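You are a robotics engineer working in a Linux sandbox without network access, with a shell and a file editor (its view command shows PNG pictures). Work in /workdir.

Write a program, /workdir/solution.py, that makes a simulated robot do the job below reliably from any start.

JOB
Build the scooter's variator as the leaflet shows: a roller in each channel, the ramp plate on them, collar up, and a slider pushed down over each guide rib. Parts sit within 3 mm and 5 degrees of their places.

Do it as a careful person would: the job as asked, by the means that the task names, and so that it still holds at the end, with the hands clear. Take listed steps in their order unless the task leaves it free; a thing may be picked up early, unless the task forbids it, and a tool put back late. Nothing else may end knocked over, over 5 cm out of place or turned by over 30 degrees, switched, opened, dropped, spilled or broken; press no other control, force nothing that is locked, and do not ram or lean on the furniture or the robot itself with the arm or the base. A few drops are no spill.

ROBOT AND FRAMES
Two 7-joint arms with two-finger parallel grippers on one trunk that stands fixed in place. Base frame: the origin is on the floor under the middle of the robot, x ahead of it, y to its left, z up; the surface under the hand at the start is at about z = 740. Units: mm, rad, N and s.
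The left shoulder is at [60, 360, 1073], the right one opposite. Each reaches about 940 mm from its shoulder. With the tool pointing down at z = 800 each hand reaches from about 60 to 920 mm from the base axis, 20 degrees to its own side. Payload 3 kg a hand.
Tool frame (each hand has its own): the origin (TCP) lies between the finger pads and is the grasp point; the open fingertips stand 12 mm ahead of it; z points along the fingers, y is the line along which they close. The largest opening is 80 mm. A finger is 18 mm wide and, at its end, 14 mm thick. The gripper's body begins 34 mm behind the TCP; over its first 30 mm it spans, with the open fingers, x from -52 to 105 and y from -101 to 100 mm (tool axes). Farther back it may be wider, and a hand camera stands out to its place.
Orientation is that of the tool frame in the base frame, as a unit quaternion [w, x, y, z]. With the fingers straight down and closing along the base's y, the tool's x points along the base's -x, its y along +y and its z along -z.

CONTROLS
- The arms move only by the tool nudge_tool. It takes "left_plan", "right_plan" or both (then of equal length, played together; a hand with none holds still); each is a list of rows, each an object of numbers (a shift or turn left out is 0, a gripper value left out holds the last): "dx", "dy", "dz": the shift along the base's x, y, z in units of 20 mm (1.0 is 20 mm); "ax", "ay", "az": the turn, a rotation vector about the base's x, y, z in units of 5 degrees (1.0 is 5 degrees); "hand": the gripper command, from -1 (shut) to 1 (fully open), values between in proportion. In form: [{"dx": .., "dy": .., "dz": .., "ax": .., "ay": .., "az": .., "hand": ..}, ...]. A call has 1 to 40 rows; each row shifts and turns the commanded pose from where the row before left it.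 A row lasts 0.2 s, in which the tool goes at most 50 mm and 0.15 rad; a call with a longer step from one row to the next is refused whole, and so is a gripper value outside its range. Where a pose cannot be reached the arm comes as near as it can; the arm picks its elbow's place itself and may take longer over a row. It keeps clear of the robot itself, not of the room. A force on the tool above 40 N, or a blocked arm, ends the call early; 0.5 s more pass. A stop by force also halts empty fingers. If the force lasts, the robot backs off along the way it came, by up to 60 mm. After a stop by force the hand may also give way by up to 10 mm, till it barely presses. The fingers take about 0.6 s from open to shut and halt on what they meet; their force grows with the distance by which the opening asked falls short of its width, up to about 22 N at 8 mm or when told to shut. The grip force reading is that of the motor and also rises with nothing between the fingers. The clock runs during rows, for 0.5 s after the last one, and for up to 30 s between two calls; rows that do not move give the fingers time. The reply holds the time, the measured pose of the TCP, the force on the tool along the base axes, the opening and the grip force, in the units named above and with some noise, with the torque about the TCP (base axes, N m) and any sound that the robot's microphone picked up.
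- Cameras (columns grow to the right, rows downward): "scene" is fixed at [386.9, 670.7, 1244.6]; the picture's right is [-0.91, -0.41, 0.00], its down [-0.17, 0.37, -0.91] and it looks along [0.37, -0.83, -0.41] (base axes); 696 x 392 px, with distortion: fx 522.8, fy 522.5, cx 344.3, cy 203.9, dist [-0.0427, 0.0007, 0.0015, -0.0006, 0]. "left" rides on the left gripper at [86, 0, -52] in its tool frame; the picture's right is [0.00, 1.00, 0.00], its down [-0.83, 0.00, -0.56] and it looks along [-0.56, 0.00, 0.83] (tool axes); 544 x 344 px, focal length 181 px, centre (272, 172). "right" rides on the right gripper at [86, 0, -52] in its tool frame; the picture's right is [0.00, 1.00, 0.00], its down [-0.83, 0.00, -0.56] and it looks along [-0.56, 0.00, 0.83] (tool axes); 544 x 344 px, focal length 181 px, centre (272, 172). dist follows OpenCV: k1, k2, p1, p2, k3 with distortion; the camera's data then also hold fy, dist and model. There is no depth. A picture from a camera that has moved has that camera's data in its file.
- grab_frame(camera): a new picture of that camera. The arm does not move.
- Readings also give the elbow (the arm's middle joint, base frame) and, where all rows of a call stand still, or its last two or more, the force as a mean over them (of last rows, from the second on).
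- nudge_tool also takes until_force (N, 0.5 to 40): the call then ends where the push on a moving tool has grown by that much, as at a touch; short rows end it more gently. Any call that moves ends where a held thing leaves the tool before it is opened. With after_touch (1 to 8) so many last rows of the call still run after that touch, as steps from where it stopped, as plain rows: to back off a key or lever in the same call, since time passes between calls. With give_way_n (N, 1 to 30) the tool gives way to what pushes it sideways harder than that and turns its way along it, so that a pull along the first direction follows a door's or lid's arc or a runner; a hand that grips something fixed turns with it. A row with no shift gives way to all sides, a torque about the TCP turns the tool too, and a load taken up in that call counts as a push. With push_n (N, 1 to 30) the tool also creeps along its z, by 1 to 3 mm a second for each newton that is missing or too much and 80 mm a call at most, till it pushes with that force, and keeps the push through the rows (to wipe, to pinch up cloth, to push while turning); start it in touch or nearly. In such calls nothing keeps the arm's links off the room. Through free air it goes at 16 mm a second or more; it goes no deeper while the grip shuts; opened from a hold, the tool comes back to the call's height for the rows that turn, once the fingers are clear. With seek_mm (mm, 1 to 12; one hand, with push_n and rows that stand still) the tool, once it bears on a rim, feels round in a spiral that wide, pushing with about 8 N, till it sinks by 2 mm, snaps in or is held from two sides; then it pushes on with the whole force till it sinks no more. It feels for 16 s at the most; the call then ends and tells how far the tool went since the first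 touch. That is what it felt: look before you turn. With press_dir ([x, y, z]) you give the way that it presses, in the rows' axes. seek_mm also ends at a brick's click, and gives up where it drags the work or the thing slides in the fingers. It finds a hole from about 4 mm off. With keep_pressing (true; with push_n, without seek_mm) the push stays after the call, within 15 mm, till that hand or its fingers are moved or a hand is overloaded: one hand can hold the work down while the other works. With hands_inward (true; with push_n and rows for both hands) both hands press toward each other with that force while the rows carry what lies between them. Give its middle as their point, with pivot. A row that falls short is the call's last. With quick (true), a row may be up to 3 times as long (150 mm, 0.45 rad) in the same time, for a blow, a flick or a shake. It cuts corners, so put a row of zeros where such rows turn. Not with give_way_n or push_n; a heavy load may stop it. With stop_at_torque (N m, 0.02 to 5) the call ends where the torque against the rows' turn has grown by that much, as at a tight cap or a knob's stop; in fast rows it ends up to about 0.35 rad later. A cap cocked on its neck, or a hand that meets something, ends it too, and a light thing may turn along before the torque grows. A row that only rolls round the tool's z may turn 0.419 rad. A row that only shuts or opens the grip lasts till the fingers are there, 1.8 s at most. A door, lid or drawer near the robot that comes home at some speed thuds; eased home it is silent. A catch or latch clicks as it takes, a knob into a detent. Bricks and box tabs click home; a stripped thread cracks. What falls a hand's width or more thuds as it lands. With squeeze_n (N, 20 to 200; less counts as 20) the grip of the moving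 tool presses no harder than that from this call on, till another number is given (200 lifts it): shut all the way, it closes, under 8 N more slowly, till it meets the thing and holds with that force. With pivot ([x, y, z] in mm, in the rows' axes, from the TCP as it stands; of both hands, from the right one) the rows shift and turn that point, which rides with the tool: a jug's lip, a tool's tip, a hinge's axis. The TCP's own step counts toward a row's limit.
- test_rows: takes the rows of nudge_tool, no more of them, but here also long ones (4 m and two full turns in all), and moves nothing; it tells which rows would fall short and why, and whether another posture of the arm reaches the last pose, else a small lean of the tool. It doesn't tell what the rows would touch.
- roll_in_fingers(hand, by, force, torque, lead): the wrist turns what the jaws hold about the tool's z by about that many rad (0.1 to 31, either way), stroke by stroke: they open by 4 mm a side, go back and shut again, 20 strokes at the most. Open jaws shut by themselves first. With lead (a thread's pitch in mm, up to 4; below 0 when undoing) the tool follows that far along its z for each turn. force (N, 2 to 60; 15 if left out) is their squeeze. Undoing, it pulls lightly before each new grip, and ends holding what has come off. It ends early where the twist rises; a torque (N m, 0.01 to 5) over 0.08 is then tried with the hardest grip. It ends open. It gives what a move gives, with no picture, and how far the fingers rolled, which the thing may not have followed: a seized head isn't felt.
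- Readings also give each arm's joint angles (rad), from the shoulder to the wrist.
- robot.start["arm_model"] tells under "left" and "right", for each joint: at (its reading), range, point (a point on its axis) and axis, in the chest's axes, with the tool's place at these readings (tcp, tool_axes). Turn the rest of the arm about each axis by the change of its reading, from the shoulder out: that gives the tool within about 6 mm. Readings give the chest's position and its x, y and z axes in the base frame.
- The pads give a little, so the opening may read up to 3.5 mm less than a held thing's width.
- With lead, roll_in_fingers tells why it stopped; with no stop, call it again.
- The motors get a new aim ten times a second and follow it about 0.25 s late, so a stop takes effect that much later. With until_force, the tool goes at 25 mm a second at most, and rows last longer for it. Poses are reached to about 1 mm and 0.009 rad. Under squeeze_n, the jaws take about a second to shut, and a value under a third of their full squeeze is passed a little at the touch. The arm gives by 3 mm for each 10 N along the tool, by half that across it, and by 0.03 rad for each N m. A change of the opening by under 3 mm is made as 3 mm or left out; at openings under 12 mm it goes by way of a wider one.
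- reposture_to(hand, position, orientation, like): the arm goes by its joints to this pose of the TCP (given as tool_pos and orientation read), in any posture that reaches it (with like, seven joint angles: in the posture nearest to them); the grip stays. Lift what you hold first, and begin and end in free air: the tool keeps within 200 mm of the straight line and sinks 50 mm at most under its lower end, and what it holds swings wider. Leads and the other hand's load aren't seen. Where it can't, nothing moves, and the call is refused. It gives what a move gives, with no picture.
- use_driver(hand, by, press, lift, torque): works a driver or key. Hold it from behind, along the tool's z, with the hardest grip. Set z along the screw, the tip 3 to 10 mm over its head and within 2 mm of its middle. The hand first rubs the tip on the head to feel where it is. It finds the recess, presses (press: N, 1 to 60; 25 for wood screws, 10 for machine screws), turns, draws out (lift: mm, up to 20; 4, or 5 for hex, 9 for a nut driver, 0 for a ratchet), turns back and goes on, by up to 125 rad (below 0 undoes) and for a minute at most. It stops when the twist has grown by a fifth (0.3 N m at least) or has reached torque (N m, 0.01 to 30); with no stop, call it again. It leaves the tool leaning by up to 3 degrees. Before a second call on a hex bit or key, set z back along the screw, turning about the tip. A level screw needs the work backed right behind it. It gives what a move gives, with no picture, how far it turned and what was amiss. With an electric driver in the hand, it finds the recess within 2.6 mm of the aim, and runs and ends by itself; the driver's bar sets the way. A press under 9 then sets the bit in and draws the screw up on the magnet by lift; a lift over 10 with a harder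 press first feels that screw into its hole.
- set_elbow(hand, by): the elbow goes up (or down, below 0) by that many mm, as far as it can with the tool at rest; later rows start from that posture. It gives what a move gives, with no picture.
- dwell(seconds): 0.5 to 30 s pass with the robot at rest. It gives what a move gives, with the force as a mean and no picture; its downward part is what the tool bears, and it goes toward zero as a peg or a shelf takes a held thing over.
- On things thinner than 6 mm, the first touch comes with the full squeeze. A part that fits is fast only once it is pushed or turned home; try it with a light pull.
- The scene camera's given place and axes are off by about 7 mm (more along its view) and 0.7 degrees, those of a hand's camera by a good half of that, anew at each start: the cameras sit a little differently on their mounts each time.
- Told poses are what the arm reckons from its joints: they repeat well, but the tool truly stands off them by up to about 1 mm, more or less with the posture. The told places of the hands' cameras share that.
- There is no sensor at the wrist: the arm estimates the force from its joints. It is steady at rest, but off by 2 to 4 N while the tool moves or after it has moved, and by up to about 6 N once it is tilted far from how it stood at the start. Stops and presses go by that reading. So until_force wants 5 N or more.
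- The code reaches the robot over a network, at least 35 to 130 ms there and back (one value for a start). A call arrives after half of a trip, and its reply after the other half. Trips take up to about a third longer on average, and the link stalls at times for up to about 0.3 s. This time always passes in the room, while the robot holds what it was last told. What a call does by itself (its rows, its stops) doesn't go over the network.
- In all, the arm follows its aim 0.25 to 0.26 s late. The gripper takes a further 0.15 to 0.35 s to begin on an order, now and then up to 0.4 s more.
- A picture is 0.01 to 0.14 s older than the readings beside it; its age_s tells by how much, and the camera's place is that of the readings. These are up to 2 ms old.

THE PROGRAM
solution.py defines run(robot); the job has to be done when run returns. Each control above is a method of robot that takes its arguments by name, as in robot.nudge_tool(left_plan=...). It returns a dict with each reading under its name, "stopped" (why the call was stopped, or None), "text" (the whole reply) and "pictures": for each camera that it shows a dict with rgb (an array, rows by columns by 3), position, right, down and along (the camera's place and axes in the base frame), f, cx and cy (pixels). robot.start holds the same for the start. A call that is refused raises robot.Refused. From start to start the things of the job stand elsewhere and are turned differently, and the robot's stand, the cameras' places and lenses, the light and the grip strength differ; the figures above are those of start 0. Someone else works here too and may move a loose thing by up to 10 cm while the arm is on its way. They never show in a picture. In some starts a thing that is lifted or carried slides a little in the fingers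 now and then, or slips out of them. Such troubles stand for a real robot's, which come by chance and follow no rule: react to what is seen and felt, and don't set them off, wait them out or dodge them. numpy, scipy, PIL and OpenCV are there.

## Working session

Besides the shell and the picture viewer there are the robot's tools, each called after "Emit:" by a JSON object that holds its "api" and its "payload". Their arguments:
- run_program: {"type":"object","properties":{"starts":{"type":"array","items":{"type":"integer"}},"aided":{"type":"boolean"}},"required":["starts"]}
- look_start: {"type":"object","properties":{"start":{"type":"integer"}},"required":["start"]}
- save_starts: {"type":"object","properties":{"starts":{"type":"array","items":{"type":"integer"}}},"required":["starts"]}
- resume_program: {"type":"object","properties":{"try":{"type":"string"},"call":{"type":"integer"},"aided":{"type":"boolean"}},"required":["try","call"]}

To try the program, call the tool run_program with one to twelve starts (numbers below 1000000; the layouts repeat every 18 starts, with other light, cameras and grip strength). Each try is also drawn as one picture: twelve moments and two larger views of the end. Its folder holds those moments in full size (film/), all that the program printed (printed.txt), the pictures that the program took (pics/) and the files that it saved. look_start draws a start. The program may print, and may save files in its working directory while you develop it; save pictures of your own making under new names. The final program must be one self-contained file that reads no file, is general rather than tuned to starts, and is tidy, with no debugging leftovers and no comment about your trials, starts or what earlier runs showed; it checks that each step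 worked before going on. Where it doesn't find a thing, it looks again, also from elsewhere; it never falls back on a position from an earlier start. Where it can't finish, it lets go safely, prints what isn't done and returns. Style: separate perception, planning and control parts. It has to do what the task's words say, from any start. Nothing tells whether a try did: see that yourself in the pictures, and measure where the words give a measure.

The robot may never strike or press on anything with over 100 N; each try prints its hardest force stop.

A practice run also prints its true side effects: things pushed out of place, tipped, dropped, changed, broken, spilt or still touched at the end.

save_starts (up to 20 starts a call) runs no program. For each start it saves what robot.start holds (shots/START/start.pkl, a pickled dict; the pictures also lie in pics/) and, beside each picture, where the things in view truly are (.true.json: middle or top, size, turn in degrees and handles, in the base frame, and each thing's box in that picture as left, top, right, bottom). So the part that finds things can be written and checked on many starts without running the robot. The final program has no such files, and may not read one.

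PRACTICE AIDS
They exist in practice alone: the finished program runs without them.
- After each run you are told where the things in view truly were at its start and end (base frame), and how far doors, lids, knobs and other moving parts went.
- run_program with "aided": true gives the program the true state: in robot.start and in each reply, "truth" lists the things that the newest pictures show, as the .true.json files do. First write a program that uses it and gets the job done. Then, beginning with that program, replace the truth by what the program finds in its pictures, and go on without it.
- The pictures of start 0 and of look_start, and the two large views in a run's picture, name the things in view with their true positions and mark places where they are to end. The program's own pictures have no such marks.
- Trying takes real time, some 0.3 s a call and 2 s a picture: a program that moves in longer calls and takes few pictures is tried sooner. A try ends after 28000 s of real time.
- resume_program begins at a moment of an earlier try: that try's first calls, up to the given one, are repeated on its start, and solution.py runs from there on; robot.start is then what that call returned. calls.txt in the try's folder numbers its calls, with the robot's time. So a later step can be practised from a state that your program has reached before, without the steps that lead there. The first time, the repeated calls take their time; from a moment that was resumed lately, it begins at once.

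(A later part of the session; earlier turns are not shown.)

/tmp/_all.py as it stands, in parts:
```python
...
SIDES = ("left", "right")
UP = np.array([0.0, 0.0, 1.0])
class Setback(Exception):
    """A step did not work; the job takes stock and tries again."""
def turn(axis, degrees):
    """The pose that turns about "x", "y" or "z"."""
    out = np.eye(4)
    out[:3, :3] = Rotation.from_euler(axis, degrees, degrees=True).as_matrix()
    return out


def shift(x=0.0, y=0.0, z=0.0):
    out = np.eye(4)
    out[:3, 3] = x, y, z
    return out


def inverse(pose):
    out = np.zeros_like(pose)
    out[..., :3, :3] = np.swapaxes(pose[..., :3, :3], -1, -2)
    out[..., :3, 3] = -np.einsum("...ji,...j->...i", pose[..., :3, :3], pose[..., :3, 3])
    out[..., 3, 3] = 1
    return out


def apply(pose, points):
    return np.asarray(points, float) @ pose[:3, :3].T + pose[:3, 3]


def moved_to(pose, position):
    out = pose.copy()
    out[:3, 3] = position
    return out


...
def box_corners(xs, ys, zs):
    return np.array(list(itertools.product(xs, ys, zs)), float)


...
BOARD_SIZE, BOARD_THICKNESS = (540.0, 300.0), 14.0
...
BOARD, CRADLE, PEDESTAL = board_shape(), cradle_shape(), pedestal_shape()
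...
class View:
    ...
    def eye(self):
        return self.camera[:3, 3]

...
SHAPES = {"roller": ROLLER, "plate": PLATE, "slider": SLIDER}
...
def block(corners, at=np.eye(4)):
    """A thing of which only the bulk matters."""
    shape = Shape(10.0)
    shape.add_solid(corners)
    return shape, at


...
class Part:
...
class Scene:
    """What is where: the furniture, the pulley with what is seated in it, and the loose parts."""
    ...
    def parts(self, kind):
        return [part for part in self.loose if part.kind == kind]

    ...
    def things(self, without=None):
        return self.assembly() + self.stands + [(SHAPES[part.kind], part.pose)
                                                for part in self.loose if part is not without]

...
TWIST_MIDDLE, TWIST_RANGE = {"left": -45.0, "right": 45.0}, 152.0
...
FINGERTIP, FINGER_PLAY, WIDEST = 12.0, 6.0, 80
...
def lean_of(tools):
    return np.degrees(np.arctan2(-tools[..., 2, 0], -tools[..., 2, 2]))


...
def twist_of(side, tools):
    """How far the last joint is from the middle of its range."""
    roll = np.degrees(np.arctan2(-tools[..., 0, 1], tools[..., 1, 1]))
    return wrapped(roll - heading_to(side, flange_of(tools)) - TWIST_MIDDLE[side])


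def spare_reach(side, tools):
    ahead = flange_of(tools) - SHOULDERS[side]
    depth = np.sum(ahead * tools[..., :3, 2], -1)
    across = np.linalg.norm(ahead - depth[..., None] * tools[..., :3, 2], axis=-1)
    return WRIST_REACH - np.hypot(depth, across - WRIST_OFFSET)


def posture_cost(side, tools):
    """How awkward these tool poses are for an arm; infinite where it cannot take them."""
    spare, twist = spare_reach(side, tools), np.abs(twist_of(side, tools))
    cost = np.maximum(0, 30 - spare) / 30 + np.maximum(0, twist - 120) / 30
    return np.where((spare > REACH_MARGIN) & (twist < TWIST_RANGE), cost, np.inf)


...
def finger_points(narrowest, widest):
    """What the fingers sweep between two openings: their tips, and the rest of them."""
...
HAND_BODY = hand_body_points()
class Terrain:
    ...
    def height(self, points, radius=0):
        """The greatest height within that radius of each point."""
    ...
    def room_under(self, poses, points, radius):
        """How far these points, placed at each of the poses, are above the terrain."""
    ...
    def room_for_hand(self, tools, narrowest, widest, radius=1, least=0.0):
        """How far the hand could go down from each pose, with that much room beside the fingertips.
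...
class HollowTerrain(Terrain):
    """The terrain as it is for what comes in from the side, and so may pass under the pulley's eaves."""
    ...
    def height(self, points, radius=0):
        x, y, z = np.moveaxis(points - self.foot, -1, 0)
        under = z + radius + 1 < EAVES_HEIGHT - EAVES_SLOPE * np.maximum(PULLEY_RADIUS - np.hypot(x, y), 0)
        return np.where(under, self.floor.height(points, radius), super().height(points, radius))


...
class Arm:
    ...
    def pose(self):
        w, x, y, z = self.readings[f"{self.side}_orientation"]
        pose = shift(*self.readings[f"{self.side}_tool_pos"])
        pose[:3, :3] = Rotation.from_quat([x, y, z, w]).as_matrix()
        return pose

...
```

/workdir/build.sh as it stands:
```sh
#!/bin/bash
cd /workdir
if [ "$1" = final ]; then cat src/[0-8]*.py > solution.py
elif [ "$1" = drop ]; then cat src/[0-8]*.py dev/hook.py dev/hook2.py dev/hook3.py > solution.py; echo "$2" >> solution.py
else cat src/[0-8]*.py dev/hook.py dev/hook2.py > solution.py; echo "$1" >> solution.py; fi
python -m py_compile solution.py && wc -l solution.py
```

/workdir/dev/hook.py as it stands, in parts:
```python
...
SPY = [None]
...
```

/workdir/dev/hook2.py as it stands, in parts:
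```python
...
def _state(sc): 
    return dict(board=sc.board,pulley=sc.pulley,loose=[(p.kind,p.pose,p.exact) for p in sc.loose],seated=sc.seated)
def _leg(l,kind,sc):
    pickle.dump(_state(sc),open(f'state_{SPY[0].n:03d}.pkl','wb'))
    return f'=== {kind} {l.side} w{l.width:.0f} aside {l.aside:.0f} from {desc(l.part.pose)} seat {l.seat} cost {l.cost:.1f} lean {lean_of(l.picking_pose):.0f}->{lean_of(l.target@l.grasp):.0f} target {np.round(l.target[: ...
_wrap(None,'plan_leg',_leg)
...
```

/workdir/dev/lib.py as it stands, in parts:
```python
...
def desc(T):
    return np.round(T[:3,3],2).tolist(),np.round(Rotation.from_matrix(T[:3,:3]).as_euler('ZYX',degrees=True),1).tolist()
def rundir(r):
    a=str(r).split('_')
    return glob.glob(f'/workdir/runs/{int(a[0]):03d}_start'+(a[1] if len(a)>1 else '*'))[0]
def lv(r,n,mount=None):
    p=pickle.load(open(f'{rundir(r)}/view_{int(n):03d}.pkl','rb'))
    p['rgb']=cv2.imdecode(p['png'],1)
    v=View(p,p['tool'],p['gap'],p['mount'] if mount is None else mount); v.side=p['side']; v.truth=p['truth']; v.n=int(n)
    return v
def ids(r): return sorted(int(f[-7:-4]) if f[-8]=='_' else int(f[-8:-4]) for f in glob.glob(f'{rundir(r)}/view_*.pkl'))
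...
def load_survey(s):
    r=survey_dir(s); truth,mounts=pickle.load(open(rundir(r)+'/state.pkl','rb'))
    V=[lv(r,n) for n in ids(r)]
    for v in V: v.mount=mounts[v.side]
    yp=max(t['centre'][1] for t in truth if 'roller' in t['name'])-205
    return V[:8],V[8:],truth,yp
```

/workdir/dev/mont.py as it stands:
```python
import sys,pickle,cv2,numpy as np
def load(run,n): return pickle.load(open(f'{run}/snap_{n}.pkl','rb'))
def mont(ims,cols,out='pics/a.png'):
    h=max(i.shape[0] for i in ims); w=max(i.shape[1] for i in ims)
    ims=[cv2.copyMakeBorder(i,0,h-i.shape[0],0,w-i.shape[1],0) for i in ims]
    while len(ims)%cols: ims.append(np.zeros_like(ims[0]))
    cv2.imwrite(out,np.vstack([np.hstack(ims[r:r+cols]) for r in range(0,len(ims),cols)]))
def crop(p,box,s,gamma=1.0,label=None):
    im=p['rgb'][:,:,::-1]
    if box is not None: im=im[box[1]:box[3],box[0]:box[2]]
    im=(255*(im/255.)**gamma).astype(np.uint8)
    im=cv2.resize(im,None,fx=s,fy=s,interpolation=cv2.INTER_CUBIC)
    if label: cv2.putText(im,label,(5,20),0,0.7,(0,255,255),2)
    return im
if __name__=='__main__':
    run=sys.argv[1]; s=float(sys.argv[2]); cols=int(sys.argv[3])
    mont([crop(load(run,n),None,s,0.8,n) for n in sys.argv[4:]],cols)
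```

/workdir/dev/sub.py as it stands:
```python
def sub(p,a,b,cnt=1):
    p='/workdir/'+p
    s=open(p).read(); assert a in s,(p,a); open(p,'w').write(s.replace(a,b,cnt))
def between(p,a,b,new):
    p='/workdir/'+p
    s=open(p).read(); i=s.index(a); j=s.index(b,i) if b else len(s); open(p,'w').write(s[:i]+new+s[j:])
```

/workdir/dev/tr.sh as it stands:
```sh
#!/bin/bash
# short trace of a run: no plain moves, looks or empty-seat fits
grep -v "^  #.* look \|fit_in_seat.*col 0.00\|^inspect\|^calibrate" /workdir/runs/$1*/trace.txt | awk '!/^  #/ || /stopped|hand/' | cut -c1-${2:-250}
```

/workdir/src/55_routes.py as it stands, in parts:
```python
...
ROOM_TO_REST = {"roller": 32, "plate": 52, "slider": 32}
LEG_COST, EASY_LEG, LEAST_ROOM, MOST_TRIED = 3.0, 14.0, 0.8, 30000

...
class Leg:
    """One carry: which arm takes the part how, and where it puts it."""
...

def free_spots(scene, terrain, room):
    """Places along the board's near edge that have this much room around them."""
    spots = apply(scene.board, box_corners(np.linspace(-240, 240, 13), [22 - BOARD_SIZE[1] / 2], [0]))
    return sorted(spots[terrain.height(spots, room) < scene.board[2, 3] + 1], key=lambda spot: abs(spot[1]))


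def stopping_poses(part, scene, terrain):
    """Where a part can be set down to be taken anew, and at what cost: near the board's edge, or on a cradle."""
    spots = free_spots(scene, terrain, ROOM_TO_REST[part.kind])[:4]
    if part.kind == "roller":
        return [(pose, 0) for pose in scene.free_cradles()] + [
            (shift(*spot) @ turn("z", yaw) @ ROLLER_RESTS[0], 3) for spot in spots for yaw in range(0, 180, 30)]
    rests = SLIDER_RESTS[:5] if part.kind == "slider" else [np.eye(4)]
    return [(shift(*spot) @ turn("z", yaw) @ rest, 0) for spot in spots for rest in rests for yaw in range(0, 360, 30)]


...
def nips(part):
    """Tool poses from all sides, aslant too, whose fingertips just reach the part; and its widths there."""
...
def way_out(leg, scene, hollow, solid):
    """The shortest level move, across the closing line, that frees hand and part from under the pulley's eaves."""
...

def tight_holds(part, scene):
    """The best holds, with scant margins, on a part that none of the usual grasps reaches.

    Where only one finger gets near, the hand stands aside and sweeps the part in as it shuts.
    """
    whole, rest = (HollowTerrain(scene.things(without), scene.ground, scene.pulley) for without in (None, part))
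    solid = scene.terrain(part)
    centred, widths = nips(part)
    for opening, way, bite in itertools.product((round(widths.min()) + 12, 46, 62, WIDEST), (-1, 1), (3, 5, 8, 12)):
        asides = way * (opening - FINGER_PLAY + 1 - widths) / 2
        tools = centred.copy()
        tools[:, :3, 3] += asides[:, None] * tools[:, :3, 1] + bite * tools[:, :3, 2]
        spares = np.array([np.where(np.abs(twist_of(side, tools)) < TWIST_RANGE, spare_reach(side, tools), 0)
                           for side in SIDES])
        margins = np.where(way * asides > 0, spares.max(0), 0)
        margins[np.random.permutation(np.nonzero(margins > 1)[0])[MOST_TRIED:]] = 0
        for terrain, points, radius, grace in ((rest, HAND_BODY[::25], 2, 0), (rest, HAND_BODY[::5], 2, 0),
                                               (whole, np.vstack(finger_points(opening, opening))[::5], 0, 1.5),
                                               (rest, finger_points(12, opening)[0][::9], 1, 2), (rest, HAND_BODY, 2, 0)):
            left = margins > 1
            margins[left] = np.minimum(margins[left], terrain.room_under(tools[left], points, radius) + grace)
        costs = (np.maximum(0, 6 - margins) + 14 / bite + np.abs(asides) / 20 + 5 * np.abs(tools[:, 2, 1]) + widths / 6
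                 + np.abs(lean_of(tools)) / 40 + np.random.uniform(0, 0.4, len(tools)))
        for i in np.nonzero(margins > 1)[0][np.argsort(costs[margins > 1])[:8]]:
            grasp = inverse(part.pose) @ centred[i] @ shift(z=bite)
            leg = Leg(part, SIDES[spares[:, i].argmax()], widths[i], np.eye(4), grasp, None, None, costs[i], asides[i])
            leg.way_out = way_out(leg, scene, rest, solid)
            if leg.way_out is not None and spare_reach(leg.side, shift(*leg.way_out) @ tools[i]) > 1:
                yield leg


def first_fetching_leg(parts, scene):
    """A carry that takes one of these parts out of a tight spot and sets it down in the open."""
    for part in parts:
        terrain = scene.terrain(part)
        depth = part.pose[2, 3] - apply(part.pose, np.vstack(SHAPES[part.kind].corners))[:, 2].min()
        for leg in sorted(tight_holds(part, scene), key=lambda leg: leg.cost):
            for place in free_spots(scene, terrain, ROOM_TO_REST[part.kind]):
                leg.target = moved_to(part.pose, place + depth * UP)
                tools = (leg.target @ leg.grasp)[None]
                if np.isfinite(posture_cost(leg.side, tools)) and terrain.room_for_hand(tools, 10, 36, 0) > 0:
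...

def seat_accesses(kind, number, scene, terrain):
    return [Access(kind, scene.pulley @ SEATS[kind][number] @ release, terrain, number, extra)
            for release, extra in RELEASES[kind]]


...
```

```bash
cd /workdir/dev; cat > e.py <<'EOF'
from sub import *
between('src/55_routes.py','def tight_holds','def seat_accesses','''def tight_holds(part, scene):
    """The best holds, with scant margins, on a part that none of the usual grasps reaches.

    Where only one finger gets near, the hand stands aside and sweeps the part in as it shuts. The bite
    is how far the fingertips pass the part's widest points; a poor one may only upset the part.
    """
    whole, rest = (HollowTerrain(scene.things(without), scene.ground, scene.pulley) for without in (None, part))
    solid = scene.terrain(part)
    centred, widths = nips(part)
    for opening, way in itertools.product((round(widths.min()) + 12, 46, 62, WIDEST), (-1, 1)):
        asides = way * (opening - FINGER_PLAY + 1 - widths) / 2
        fingers, swept = np.vstack(finger_points(opening, opening)), finger_points(round(widths.min()), opening)[0]
        tried = np.random.permutation(np.nonzero(way * asides > 0)[0])
        for bite in BITES:
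            tools = centred[tried]
            tools[:, :3, 3] += asides[tried, None] * tools[:, :3, 1] + bite * tools[:, :3, 2]
            spares = np.array([np.where(np.abs(twist_of(side, tools)) < TWIST_RANGE, spare_reach(side, tools), 0)
                               for side in SIDES])
            margins = spares.max(0, initial=0)
            margins[np.nonzero(margins > 1)[0][MOST_TRIED:]] = 0
            for terrain, points, radius, grace in ((rest, HAND_BODY[::25], 2, 0), (whole, fingers[::25], 0, 1.5),
                                                   (rest, HAND_BODY[::5], 2, 0), (whole, fingers[::4], 0, 1.5),
                                                   (rest, swept[::9], 1, 2)):
                left = margins > 1
                margins[left] = np.minimum(margins[left], terrain.room_under(tools[left], points, radius) + grace)
            costs = (np.maximum(0, 5 - margins) + 8 * np.exp(-bite / 4) + np.abs(asides[tried]) / 20 + widths[tried] / 6
                     + 5 * np.abs(tools[:, 2, 1]) + np.abs(lean_of(tools)) / 40 + np.random.uniform(0, 0.6, len(tools)))
            for i in np.nonzero(margins > 1)[0][np.argsort(costs[margins > 1])[:8]]:
                leg = Leg(part, SIDES[spares[:, i].argmax()], widths[tried[i]], np.eye(4),
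                          inverse(part.pose) @ centred[tried[i]] @ shift(z=bite), None, None, costs[i], asides[tried[i]])
                leg.way_out = way_out(leg, scene, rest, solid)
                if leg.way_out is not None and spare_reach(leg.side, shift(*leg.way_out) @ tools[i]) > 1:
                    yield leg
            tried = tried[margins > 1]


def first_fetching_leg(parts, scene):
    """A carry that takes one of these parts out of a tight spot and sets it down in the open."""
    for part in parts:
        terrain = scene.terrain(part)
        depth = part.pose[2, 3] - apply(part.pose, np.vstack(SHAPES[part.kind].corners))[:, 2].min()
        places = [place for inset in (75, 50, 22) for place in free_spots(scene, terrain, ROOM_TO_REST[part.kind], inset)]
        for leg in sorted(tight_holds(part, scene), key=lambda leg: leg.cost):
            for place in places:
                leg.target = moved_to(part.pose, place + depth * UP)
                tools = (leg.target @ leg.grasp)[None]
                if (np.isfinite(posture_cost(leg.side, tools))
                        and terrain.room_for_hand(tools, leg.width, leg.width + FINGER_PLAY, 2) > 0):
                    return leg
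    raise Setback(f"there is no way to take hold of the {parts[0].kind}")


''')
between('src/55_routes.py','def free_spots','def stopping_poses','''def free_spots(scene, terrain, room, inset=22):
    """Places this far in from the board's near edge that have this much room around them."""
    spots = apply(scene.board, box_corners(np.linspace(-240, 240, 13), [inset - BOARD_SIZE[1] / 2], [0]))
    return sorted(spots[terrain.height(spots, room) < scene.board[2, 3] + 1], key=lambda spot: abs(spot[1]))


''')
sub('src/55_routes.py',"LEG_COST, EASY_LEG, LEAST_ROOM, MOST_TRIED = 3.0, 14.0, 0.8, 30000","LEG_COST, EASY_LEG, LEAST_ROOM = 3.0, 14.0, 0.8\nBITES, MOST_TRIED = (-2, 1, 3, 5, 8, 12), 40000")
sub('dev/hook2.py',"""def _leg(l,kind,sc):
    pickle.dump(_state(sc),open(f'state_{SPY[0].n:03d}.pkl','wb'))
""","""_pl=plan_leg
def plan_leg(kind,sc):
    pickle.dump(_state(sc),open(f'state_{SPY[0].n:03d}.pkl','wb')); return _pl(kind,sc)
def _leg(l,kind,sc):
""")
sub('dev/hook2.py',"seated=sc.seated)","seated=sc.seated,stands=[('c' if s is CRADLE else s.corners[0],p) for s,p in sc.stands])")
EOF
python e.py; cat >> lib.py <<'EOF'
def state(r,n):
    """the scene of a run at a plan"""
    I=ids(r); V=[lv(r,i) for i in I[:8]]; M={}
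    for i in I[8:]:
        v=lv(r,i); M.setdefault(v.side,v.mount)
        if len(M)==2: break
    for v in V: v.mount=M.get(v.side,v.mount)
    sc=Scene(V); st=pickle.load(open(f'{rundir(r)}/state_{n:03d}.pkl','rb'))
    sc.pulley=st['pulley']; sc.seated=st['seated']; sc.loose=[Part(*p) for p in st['loose']]
    sc.stands=[(CRADLE,p) if isinstance(s,str) else block(s,p) for s,p in st['stands']]
    return sc
def holds(part,sc,k=2):
    import time
    t=time.time(); H=sorted(tight_holds(part,sc),key=lambda l:l.cost); print(part.kind,desc(part.pose),len(H),'%.1fs'%(time.time()-t),flush=True)
    for l in H[:k]:
        T=l.picking_pose
        print('   ',l.side,'cost %.1f w %.1f aside %.1f'%(l.cost,l.width,l.aside),np.round(Rotation.from_matrix(T[:3,:3]*[-1,1,-1]).as_euler('ZYX',degrees=True)),apply(inverse(T),part.pose[:3,3]).round(1),'spare %.1f'%(spare_reach(l.side,T)),l.way_out.round(),flush=True)
    return H
EOF
cat > t17.py <<'EOF'
from lib import *
V,C,truth,yp=load_survey(3); sc=Scene(V)
sc.stands=[(CRADLE,shift(x,yp+y,768)@turn('z',90)) for x in (719,799) for y in (95,150,205)]
others=[Part('roller',p,True) for _,p in sc.stands]
def rep(part):
    sc.loose=others+[part]; holds(part,sc)
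sc.pulley=shift(769,-50,754)@turn('z',60)
rep(Part('roller',shift(796,-9,763)@turn('z',-99)))
for a in (30,45):
    rep(Part('roller',shift(769,-50,763)@turn('z',a)@shift(46)))
for a in range(30,360,60):
    for s in (-1,1):
        rep(Part('roller',sc.pulley@turn('z',a)@shift(27.3,0,47.7)@turn('x',s*54.4)))
EOF
timeout 560 python -u t17.py
```

```text
roller ([796.0, -9.0, 763.0], [-99.0, 0.0, 0.0]) 227 4.5s
    left cost 4.8 w 14.5 aside 3.2 [78. 29. -3.] [ 6.4 -3.2 12.6] spare 7.3 [ 4. 22. -0.]
    left cost 4.8 w 14.5 aside -3.2 [81. 32. -3.] [ 4.8  3.2 12.4] spare 6.4 [ 3. 22. -0.]
roller ([808.84, -27.0, 763.0], [30.0, 0.0, 0.0]) 0 2.3s
roller ([801.53, -17.47, 763.0], [45.0, 0.0, 0.0]) 19 2.6s
    left cost 12.4 w 20.7 aside 27.1 [78. 38.  3.] [  1.1 -27.1   6.2] spare 1.6 [ 8. 33. -0.]
    left cost 19.1 w 19.8 aside 27.6 [69. 32. -3.] [  0.4 -27.6  13.8] spare 7.5 [ 9. 26. -0.]
roller ([769.0, -22.7, 801.7], [90.0, 0.0, -54.4]) 32 5.9s
    right cost 11.8 w 22.1 aside -1.0 [87.  6.  0.] [-3.6  0.9  8.5] spare 10.3 [ 0.  0. -0.]
    left cost 11.9 w 22.0 aside -1.0 [-90.   3.   3.] [3.6 1.1 9.1] spare 3.0 [ 0.  0. -0.]
roller ([769.0, -22.7, 801.7], [90.0, 0.0, 54.4]) 42 5.6s
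    right cost 11.6 w 22.1 aside -1.0 [87.  6.  0.] [-3.9  1.   8.7] spare 10.3 [ 0.  0. -0.]
    right cost 11.9 w 22.0 aside -1.0 [90. -1.  3.] [-3.6  1.1  9.1] spare 12.9 [-0.  0.  0.]
roller ([745.36, -36.35, 801.7], [150.0, 0.0, -54.4]) 35 5.6s
    right cost 10.9 w 22.2 aside 0.9 [-27.   2.   0.] [ 5.  -0.9  8.6] spare 40.0 [-0.  0. -0.]
    right cost 11.2 w 22.2 aside 0.9 [-27.  -7.   0.] [ 5.  -0.9 10.7] spare 59.7 [-0.  0. -0.]
roller ([745.36, -36.35, 801.7], [150.0, 0.0, 54.4]) 38 5.7s
    right cost 10.9 w 22.1 aside -0.9 [-24.  -5.   0.] [3.9 1.  8.5] spare 55.8 [-0.  0. -0.]
    right cost 11.0 w 22.1 aside -1.0 [-27.   3.   0.] [3.9 1.  8.3] spare 38.8 [-0.  0. -0.]
roller ([745.36, -63.65, 801.7], [-150.0, 0.0, -54.4]) 35 5.7s
    right cost 12.4 w 22.1 aside -0.9 [-156.   14.   -3.] [-5.   0.9  8.7] spare 98.3 [-0. -0.  0.]
    right cost 12.6 w 22.1 aside 1.0 [ 27. -14.   0.] [ 6.1 -0.9 10.5] spare 98.0 [-0. -0.  0.]
roller ([745.36, -63.65, 801.7], [-150.0, 0.0, 54.4]) 32 5.8s
    right cost 12.2 w 22.2 aside -0.9 [-153.    6.    3.] [-5.   0.9  8.8] spare 75.0 [-0. -0.  0.]
    right cost 12.7 w 22.2 aside -0.9 [-153.    4.    3.] [-5.   0.9 10.8] spare 70.3 [-0. -0.  0.]
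roller ([769.0, -77.3, 801.7], [-90.0, 0.0, -54.4]) 41 5.8s
    right cost 10.3 w 22.2 aside 0.9 [93. -3. -0.] [ 5.  -0.9  8.6] spare 44.5 [ 0. -0. -0.]
    right cost 10.7 w 22.2 aside 0.9 [93. -3. -0.] [ 5.  -0.9 10.6] spare 44.7 [ 0. -0. -0.]
roller ([769.0, -77.3, 801.7], [-90.0, 0.0, 54.4]) 45 5.6s
    right cost 10.6 w 22.1 aside -0.9 [96.  3.  0.] [3.6 0.9 8.7] spare 36.8 [ 0. -0. -0.]
    right cost 10.6 w 22.2 aside 0.9 [93.  2. -0.] [ 5.  -0.9  8.6] spare 39.2 [ 0. -0. -0.]
roller ([792.64, -63.65, 801.7], [-30.0, 0.0, -54.4]) 45 5.2s
    right cost 10.8 w 22.1 aside 1.0 [147.  -1.   0.] [ 3.6 -0.9 10.6] spare 14.7 [ 0. -0. -0.]
    right cost 10.8 w 22.1 aside 1.0 [147.  -1.   0.] [ 3.6 -0.9  8.6] spare 14.6 [ 0. -0. -0.]
roller ([792.64, -63.65, 801.7], [-30.0, 0.0, 54.4]) 32 5.5s
    right cost 11.4 w 22.2 aside 0.9 [150.   8.   0.] [ 5.  -0.9  8.6] spare 34.4 [ 0. -0. -0.]
    right cost 11.7 w 22.2 aside 0.9 [150.   8.   0.] [ 5.  -0.9 10.6] spare 34.7 [ 0. -0. -0.]
roller ([792.64, -36.35, 801.7], [30.0, 0.0, -54.4]) 35 5.3s
    right cost 10.5 w 22.2 aside 0.9 [-147.   -1.    0.] [ 5.  -0.9  8.6] spare 3.7 [ 0.  0. -0.]
    right cost 10.8 w 22.1 aside -0.9 [-144.    3.    0.] [3.9 0.9 8.5] spare 18.7 [ 0.  0. -0.]
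roller ([792.64, -36.35, 801.7], [30.0, 0.0, 54.4]) 45 5.3s
    right cost 10.5 w 22.1 aside -0.9 [-144.    0.    0.] [3.6 0.9 8.6] spare 8.0 [ 0.  0. -0.]
    right cost 10.7 w 22.1 aside -0.9 [-144.    3.    0.] [3.6 0.9 8.7] spare 18.5 [ 0.  0. -0.]
```

```bash
cd /workdir/dev; cat > e.py <<'EOF'
from sub import *
sub('src/55_routes.py',"""            costs = (np.maximum(0, 5 - margins) + 8 * np.exp(-bite / 4) + np.abs(asides[tried]) / 20 + widths[tried] / 6
                     + 5 * np.abs(tools[:, 2, 1]) + np.abs(lean_of(tools)) / 40 + np.random.uniform(0, 0.6, len(tools)))
""","""            costs = np.maximum(0, 5 - margins) + 8 * np.exp(-bite / 4) + np.abs(asides[tried]) / 20 + flaws[tried]
""")
sub('src/55_routes.py',"""    centred, widths = nips(part)
""","""    centred, widths = nips(part)
    off_centre = np.abs(np.sum((part.middle - centred[:, :3, 3]) * centred[:, :3, 0], 1))
    flaws = (widths / 6 + off_centre / 6 + 5 * np.abs(centred[:, 2, 1]) + np.abs(lean_of(centred)) / 40
             + np.random.uniform(0, 0.6, len(centred)))
""")
EOF
python e.py; cd ..; ./build.sh drop "MOST_IN_A_ROW=5; DROPS=dict(roller=4,plate=1,slider=2); CHANCE=0.6; NEAR=75"
```

```text
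1942 solution.py
```

Emit:
{"api": "resume_program", "payload": {"try": "019_start3", "call": 402, "aided": true}}

```text
start 3: the program ran to its end; ended at 3366 s after 1082 calls; force stops 0; side effects: none; picture: runs/020_start3/film.png
truly, at the start (base frame, mm): roller weight middle [799.0, 155.0, 768.0], turned -90.0 degrees; roller weight middle [799.0, 100.0, 768.0], turned -90.0 degrees; roller weight middle [799.0, 45.0, 768.0], turned -90.0 degrees; roller weight middle [719.0, 155.0, 768.0], turned -90.0 degrees; roller weight middle [719.0, 100.0, 768.0], turned -90.0 degrees; roller weight middle [719.0, 45.0, 768.0], turned -90.0 degrees; ramp plate middle [804.0, -215.0, 771.0], turned -50.0 degrees; guide slider middle [870.0, 110.0, 762.0], turned 136.0 degrees; guide slider middle [713.0, -123.0, 762.0], turned -83.0 degrees; guide slider middle [615.0, -167.0, 762.0], turned -24.0 degrees; variator pulley middle [769.0, -50.0, 799.0], turned -90.0 degrees
truly, at the end (base frame, mm): roller weight middle [766.0, -26.0, 798.0], turned -83.0 degrees; roller weight middle [795.0, -62.0, 798.0], turned -22.0 degrees; roller weight middle [750.0, -68.0, 798.0], turned -146.0 degrees; roller weight middle [607.0, -12.0, 761.0], turned 124.0 degrees; roller weight middle [775.0, -78.0, 798.0], turned -82.0 degrees; roller weight middle [746.0, -42.0, 798.0], turned -23.0 degrees; ramp plate middle [805.0, -217.0, 771.0], turned -50.0 degrees; guide slider middle [871.0, 108.0, 762.0], turned 136.0 degrees; guide slider middle [714.0, -125.0, 762.0], turned -83.0 degrees; guide slider middle [616.0, -168.0, 762.0], turned -25.0 degrees
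Setback: dropped on purpose.
Setback: dropped on purpose.
Setback: dropped on purpose.
Setback: dropped on purpose.
Setback: the left hand was held up (stopped in row 2 (left hand): the force on the tool changed by as much as was asked; the commanded pose now lies on the row's line, as far along as the tool got).
Setback: no roller is to be had.
Setback: no roller is to be had.
Setback: no roller is to be had.
Setback: no roller is to be had.
Setback: no roller is to be had.
Not done; these are not in their places: 1 of 6 roller(s), 1 of 1 plate(s), 3 of 3 slider(s).
calls 1082 real 2507 cpu 492
```

```bash
cd /workdir; dev/tr.sh 020 260 | grep -v "^refine\|^find_loose\|fit_in_seat\|take_stock done\|!! assemble\|aim_at_seat in" | sed 's/(.p., .80[45], -21[567], 771.).*loose/ ... loose/' | head -130
```

```text
refit_pulley True ([769.2, -50.5, 755.1], [56.9, -0.0, 0.0]) sup 0.65 
find_fallen roller [([745.2, -63.9, 802.3], [29.1, 1.2, 54.0])] (1.6s)
take_stock truth [('r', [799, 155, 768]), ('r', [791, -65, 798]), ('r', [796, -9, 763]), ('r', [745, -64, 802]), ('r', [719, 100, 768]), ('r', [719, 45, 768]), ('p', [804, -215, 771]), ('s', [870, 110, 762]), ('s', [713, -123, 762]), ('s', [615, -167, 762])] l
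plan_leg === roller right w22 aside -1 from ([745.2, -63.9, 802.3], [29.1, 1.2, 54.0]) seat None cost 13.2 lean -7->-7 target [669.  -9. 766.] way [-0. -0.  0.] (5.2s)
confirm True ([745.4, -64.0, 802.3], [32.0, 1.2, 54.0]) sup 0.35 
grip found ([745.4, -64.0, 802.3], [32.0, 1.2, 54.0]) held ([-4.3, 0.0, 10.5], [-5.1, -8.6, -125.3]) plan [-5.0, 0.0, 10.5] 
plan_leg === roller right w14 aside 0 from ([719.4, 99.5, 769.4], [90.4, 0.0, 0.0]) seat 0 cost 7.9 lean 5->0 target [771. -23. 805.] way [0. 0. 0.] (2.8s)
confirm True ([719.2, 100.0, 769.6], [90.4, 0.0, 0.0]) sup 0.85 
grip found ([719.2, 100.0, 769.6], [90.4, 0.0, 0.0]) held ([-6.7, -0.0, 13.7], [0.0, 0.0, 180.0]) plan [-6.5, -0.0, 13.0] 
** dropped roller about [770. -30. 844.]
!! aim_at_seat dropped on purpose
refit_pulley True ([769.1, -50.1, 755.3], [61.6, -0.0, 0.0]) sup 0.64 
find_fallen roller [([769.8, -23.1, 802.2], [98.4, 7.5, 47.8])] (1.9s)
refit_pulley True ([769.2, -50.9, 755.7], [61.8, -0.0, -0.0]) sup 0.63 
find_fallen roller [([770.0, -23.7, 802.9], [90.1, -0.1, 45.9])] (1.9s)
refit_pulley True ([769.2, -50.0, 755.5], [61.6, -0.0, -0.0]) sup 0.72 
find_fallen roller [([770.0, -23.0, 802.9], [90.3, -0.4, 45.4])] (1.9s)
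take_stock truth [('r', [799, 155, 768]), ('r', [792, -63, 798]), ('r', [796, -9, 763]), ('r', [672, -13, 761]), ('r', [770, -23, 802]), ('r', [719, 45, 768]), ('p', [804, -215, 771]), ('s', [870, 110, 762]), ('s', [713, -123, 762]), ('s', [615, -167, 762])] l
plan_leg === roller left w22 aside 1 from ([770.0, -23.0, 802.9], [90.3, -0.4, 45.4]) seat None cost 11.7 lean 9->9 target [669.  31. 766.] way [ 0.  0. -0.] (5.4s)
confirm True ([770.2, -24.7, 802.9], [90.7, -0.4, 45.4]) sup 0.47 
grip found ([770.2, -24.7, 802.9], [90.7, -0.4, 45.4]) held ([2.2, -0.0, 9.1], [-3.4, 9.3, -135.2]) plan [3.9, -0.0, 8.2] 
plan_leg === roller left w14 aside 0 from ([799.4, 154.5, 769.5], [89.3, -0.0, 0.0]) seat 1 cost 7.7 lean -0->0 target [745. -37. 805.] way [0. 0. 0.] (2.4s)
confirm True ([801.0, 152.5, 769.4], [90.2, -0.0, 0.0]) sup 0.69 
grip found ([801.0, 152.5, 769.4], [90.2, -0.0, 0.0]) held ([5.4, 0.0, 13.0], [0.0, 0.0, 180.0]) plan [5.0, 0.0, 13.0] 
** dropped roller about [759.  -5. 842.]
!! aim_at_seat dropped on purpose
refit_pulley False ([769.2, -50.0, 755.5], [61.6, -0.0, -0.0]) sup 0.09 (2.0s)
find_fallen roller [] (1.7s)
refit_pulley True ([770.8, -51.7, 756.0], [68.2, -0.0, -0.0]) sup 0.64 
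find_fallen roller [] 
find_fallen slider [] (13.3s)
refit_pulley True ([770.9, -52.2, 755.9], [68.4, -0.0, -0.0]) sup 0.62 
find_fallen roller [] 
take_stock truth [('r', [764, 19, 763]), ('r', [795, -62, 798]), ('r', [797, -11, 763]), ('r', [673, -15, 761]), ('r', [667, 31, 763]), ('r', [720, 43, 768]), ('p', [805, -217, 771]), ('s', [871, 108, 762]), ('s', [714, -125, 762]), ('s', [616, -168, 762])] lo
plan_leg === roller right w14 aside 0 from ([764.9, 19.9, 765.1], [133.0, -0.0, 0.0]) seat 1 cost 8.3 lean -15->0 target [745. -42. 806.] way [0. 0. 0.] (2.6s)
confirm True ([764.9, 19.4, 765.1], [131.7, -0.0, 0.0]) sup 0.60 
grip found ([764.9, 19.4, 765.1], [131.7, -0.0, 0.0]) held ([6.4, 0.0, 13.5], [0.0, 0.0, 180.0]) plan [6.5, 0.0, 13.0] 
** dropped roller about [736. -25. 845.]
!! aim_at_seat dropped on purpose
refit_pulley True ([770.8, -51.9, 755.7], [68.3, -0.0, -0.0]) sup 0.67 
find_fallen roller [] 
refit_pulley True ([770.9, -52.8, 755.8], [68.4, -0.0, -0.0]) sup 0.60 
find_fallen roller [] 
find_fallen slider [] (12.9s)
refit_pulley True ([770.8, -51.9, 755.8], [68.3, -0.0, -0.0]) sup 0.71 
find_fallen roller [] 
take_stock truth [('r', [751, -9, 763]), ('r', [795, -62, 798]), ('r', [797, -11, 763]), ('r', [673, -15, 761]), ('r', [667, 31, 763]), ('r', [720, 43, 768]), ('p', [805, -217, 771]), ('s', [871, 108, 762]), ('s', [714, -125, 762]), ('s', [616, -168, 762])] lo
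plan_leg === roller right w14 aside 0 from ([667.7, 30.7, 764.1], [86.7, -0.0, -0.0]) seat 2 cost 6.8 lean 0->0 target [749. -69. 805.] way [0. 0. 0.] (2.1s)
confirm True ([667.8, 31.3, 764.4], [86.4, -0.0, -0.0]) sup 0.74 
grip found ([667.8, 31.3, 764.4], [86.4, -0.0, -0.0]) held ([6.9, 0.0, 13.0], [0.0, 0.0, 180.0]) plan [6.5, 0.0, 13.0] 
** dropped roller about [747. -56. 854.]
!! aim_at_seat dropped on purpose
refit_pulley True ([770.7, -51.7, 755.5], [68.2, -0.0, -0.0]) sup 0.66 
find_fallen roller [([744.6, -42.8, 802.9], [-9.7, 11.6, 50.4])] (1.9s)
refit_pulley True ([770.9, -52.4, 755.9], [68.4, -0.0, -0.0]) sup 0.63 
find_fallen roller [([744.8, -43.4, 803.4], [-26.2, -4.5, 49.7])] (1.9s)
find_fallen slider [([744.8, -43.4, 803.4], [-26.2, -4.5, 49.7])] (13.2s)
refit_pulley True ([770.9, -51.7, 755.5], [68.2, -0.0, -0.0]) sup 0.71 
find_fallen roller [([744.8, -42.7, 802.9], [-17.7, 3.2, 49.5])] (1.8s)
take_stock truth [('r', [751, -9, 763]), ('r', [795, -62, 798]), ('r', [797, -11, 763]), ('r', [673, -15, 761]), ('r', [744, -43, 802]), ('r', [720, 43, 768]), ('p', [805, -217, 771]), ('s', [871, 108, 762]), ('s', [714, -125, 762]), ('s', [616, -168, 762])] l
plan_leg === roller right w22 aside 1 from ([744.8, -42.7, 802.9], [-17.7, 3.2, 49.5]) seat None cost 12.0 lean -2->-2 target [669.  -9. 766.] way [-0.  0.  0.] (5.3s)
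confirm True ([744.7, -42.6, 802.9], [-16.4, 3.2, 49.5]) sup 0.52 
grip found ([744.7, -42.6, 802.9], [-16.4, 3.2, 49.5]) held ([-3.6, -0.0, 10.9], [5.8, -4.7, -130.6]) plan [-3.9, -0.0, 10.8] 
  #516 t2042.7 r n10 d[0.0, 0.0, -8.0]  {'until_force': 6} -> [671.6, -10.6, 788.8] F[1.6, 0.0, 2.5] gap 19.1 29.3 stopped in row 6 (right hand): the force on the tool changed by as much as was asked 
plan_leg === roller right w14 aside 0 from ([719.7, 44.2, 769.5], [89.6, -0.0, 0.0]) seat 1 cost 6.8 lean 0->-0 target [745. -41. 805.] way [0. 0. 0.] (1.9s)
confirm True ([720.5, 43.3, 769.7], [89.8, -0.0, 0.0]) sup 0.83 
grip found ([720.5, 43.3, 769.7], [89.8, -0.0, 0.0]) held ([-6.5, -0.0, 12.6], [180.0, 0.0, 180.0]) plan [-6.5, -0.0, 13.0] 
refit_pulley True ([770.9, -51.3, 755.8], [67.8, -0.0, -0.0]) sup 0.58 
plan_leg === roller left w18 aside 0 from ([673.5, -14.2, 762.3], [75.0, 0.0, 90.0]) seat None cost 30.9 lean -37->53 target [616.  -9. 764.] way [0. 0. 0.] (17.7s)
confirm True ([672.8, -15.4, 762.2], [75.0, 0.0, 90.0]) sup 0.66 
grip found ([672.8, -15.4, 762.2], [75.0, 0.0, 90.0]) held ([-1.1, -0.0, 9.4], [-90.0, -0.0, 127.5]) plan [-0.0, -0.0, 9.0] 
  #558 t2137.6 l n3 d[0.9, 0.4, -8.5]  {'until_force': 8} -> [607.4, -10.0, 786.2] F[2.0, 0.1, -0.1] gap 16.7 29.9 stopped in row 2 (left hand): the force on the tool changed by as much as was asked 
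  #561 t2142.9 l n3 d[-0.1, -0.1, -8.6]  {'until_force': 8} -> [608.4, -10.4, 785.7] F[3.5, -0.8, -2.2] gap 16.7 28.8 stopped in row 2 (left hand): the force on the tool changed by as much as was asked 
  #562 t2143.9 l n13 d[0.0, 0.0, -45.7]  {'until_force': 6} -> [609.1, -8.5, 786.2] F[2.2, -0.8, 0.9] gap 16.7 28.8 stopped in row 2 (left hand): the force on the tool changed by as much as was asked 
refit_pulley True ([770.5, -52.4, 755.3], [67.8, -0.0, -0.0]) sup 0.44 (1.8s)
find_fallen roller [] 
refit_pulley True ([770.9, -51.5, 755.7], [67.8, -0.0, -0.0]) sup 0.64 
find_fallen roller [] 
find_fallen slider [] (16.7s)
refit_pulley True ([770.8, -52.0, 755.5], [67.8, -0.0, -0.0]) sup 0.60 
find_fallen roller [] 
take_stock truth [('r', [751, -9, 763]), ('r', [795, -62, 798]), ('r', [797, -11, 763]), ('r', [604, -12, 761]), ('r', [624, -6, 763]), ('r', [747, -41, 798]), ('p', [805, -217, 771]), ('s', [871, 108, 762]), ('s', [714, -125, 762]), ('s', [616, -168, 762])] l
plan_leg === roller right w14 aside 0 from ([624.5, -5.6, 764.8], [92.6, 0.0, 0.0]) seat 3 cost 9.1 lean -0->0 target [775. -79. 806.] way [0. 0. 0.] (2.1s)
confirm True ([623.9, -6.4, 764.9], [93.3, 0.0, 0.0]) sup 0.75 
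grip found ([623.9, -6.4, 764.9], [93.3, 0.0, 0.0]) held ([5.2, 0.0, 16.6], [0.0, 0.0, 180.0]) plan [5.0, 0.0, 15.0] 
refit_pulley True ([770.8, -51.4, 755.8], [67.8, -0.0, -0.0]) sup 0.63 
plan_leg === roller left w14 aside 3 from ([797.7, -10.5, 763.9], [82.7, 0.0, -0.0]) seat None cost 5.0 lean -46->-46 target [669.  31. 764.] way [ 2. 22. -0.] (22.5s)
confirm True ([797.7, -10.5, 763.9], [82.7, 0.0, -0.0]) sup 0.62 
grip found ([797.7, -10.5, 763.9], [82.7, 0.0, -0.0]) held ([-0.7, 0.0, 13.4], [-178.1, 46.5, -178.6]) plan [-0.2, 0.0, 12.7] 
plan_leg === roller right w14 aside 0 from ([669.0, 30.6, 764.4], [83.1, -0.0, -0.0]) seat 2 cost 9.2 lean 0->0 target [749. -68. 807.] way [0. 0. 0.] 
confirm True ([669.1, 31.2, 764.6], [83.3, -0.0, -0.0]) sup 0.77 
grip found ([669.1, 31.2, 764.6], [83.3, -0.0, -0.0]) held ([4.5, 0.0, 15.2], [0.0, 0.0, 180.0]) plan [5.0, 0.0, 15.0] 
refit_pulley True ([770.9, -51.6, 755.7], [68.3, -0.0, -0.0]) sup 0.60 
plan_leg === roller right w15 aside -3 from ([751.5, -9.2, 764.2], [125.4, -0.0, 0.0]) seat None cost 4.8 lean -44->-44 target [669.  -9. 764.] way [-14.  17.   0.] (14.8s)
confirm True ([751.5, -9.2, 764.2], [125.4, -0.0, 0.0]) sup 0.58 
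grip found ([751.5, -9.2, 764.2], [125.4, -0.0, 0.0]) held ([1.1, 0.0, 13.1], [-175.0, 43.4, -176.6]) plan [0.2, 0.0, 12.1] 
plan_leg === roller right w14 aside 0 from ([668.6, -7.4, 764.1], [131.5, 0.0, -0.0]) seat 0 cost 9.9 lean 0->-5 target [767. -24. 806.] way [0. 0. 0.] 
confirm True ([668.3, -7.2, 764.1], [131.6, 0.0, -0.0]) sup 0.83 
grip found ([668.3, -7.2, 764.1], [131.6, 0.0, -0.0]) held ([-6.8, -0.0, 14.2], [180.0, 0.0, 180.0]) plan [-6.5, -0.0, 14.0] 
refit_pulley True ([770.9, -51.7, 755.8], [68.2, -0.0, -0.0]) sup 0.45 
refit_pulley True ([770.6, -51.6, 755.4], [68.2, -0.0, -0.0]) sup 0.69 
find_fallen roller [] 
refit_pulley True ([771.0, -52.3, 756.1], [68.4, -0.0, -0.0]) sup 0.59 
find_fallen roller [] 
find_fallen slider [] (16.8s)
refit_pulley True ([770.9, -51.6, 755.5], [68.3, -0.0, -0.0]) sup 0.72 
find_fallen roller [] 
take_stock truth [('r', [766, -26, 798]), ('r', [795, -62, 798]), ('r', [750, -68, 798]), ('r', [607, -12, 761]), ('r', [775, -78, 798]), ('r', [746, -42, 798]), ('p', [805, -217, 771]), ('s', [871, 108, 762]), ('s', [714, -125, 762]), ('s', [616, -168, 762])]
refit_pulley True ([770.9, -52.0, 755.7], [68.4, -0.0, -0.0]) sup 0.63 
find_fallen roller [] 
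refit_pulley True ([770.9, -51.5, 755.6], [68.3, -0.0, -0.0]) sup 0.70 
find_fallen roller [] 
find_fallen slider [] (16.3s)
refit_pulley True ([770.9, -52.1, 755.9], [68.4, -0.0, -0.0]) sup 0.64 
find_fallen roller [] 
take_stock truth [('r', [766, -26, 798]), ('r', [795, -62, 798]), ('r', [750, -68, 798]), ('r', [607, -12, 761]), ('r', [775, -78, 798]), ('r', [746, -42, 798]), ('p', [805, -217, 771]), ('s', [871, 108, 762]), ('s', [714, -125, 762]), ('s', [616, -168, 762])]
refit_pulley True ([770.8, -51.4, 755.6], [68.2, -0.0, -0.0]) sup 0.70 
find_fallen roller [] 
refit_pulley True ([770.9, -52.2, 756.1], [68.4, -0.0, -0.0]) sup 0.60 
find_fallen roller [] 
refit_pulley True ([770.8, -51.3, 755.6], [68.3, -0.0, -0.0]) sup 0.71 
find_fallen roller [] 
take_stock truth [('r', [766, -26, 798]), ('r', [795, -62, 798]), ('r', [750, -68, 798]), ('r', [607, -12, 761]), ('r', [775, -78, 798]), ('r', [746, -42, 798]), ('p', [805, -217, 771]), ('s', [871, 108, 762]), ('s', [714, -125, 762]), ('s', [616, -168, 762])]
refit_pulley True ([770.9, -52.0, 755.7], [68.4, -0.0, -0.0]) sup 0.63 
find_fallen roller [] 
refit_pulley True ([771.0, -51.4, 755.6], [68.3, -0.0, -0.0]) sup 0.70 
find_fallen roller [] 
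find_fallen slider [] (14.0s)
refit_pulley True ([770.8, -52.0, 755.6], [68.4, -0.0, -0.0]) sup 0.62 
find_fallen roller [] 
```

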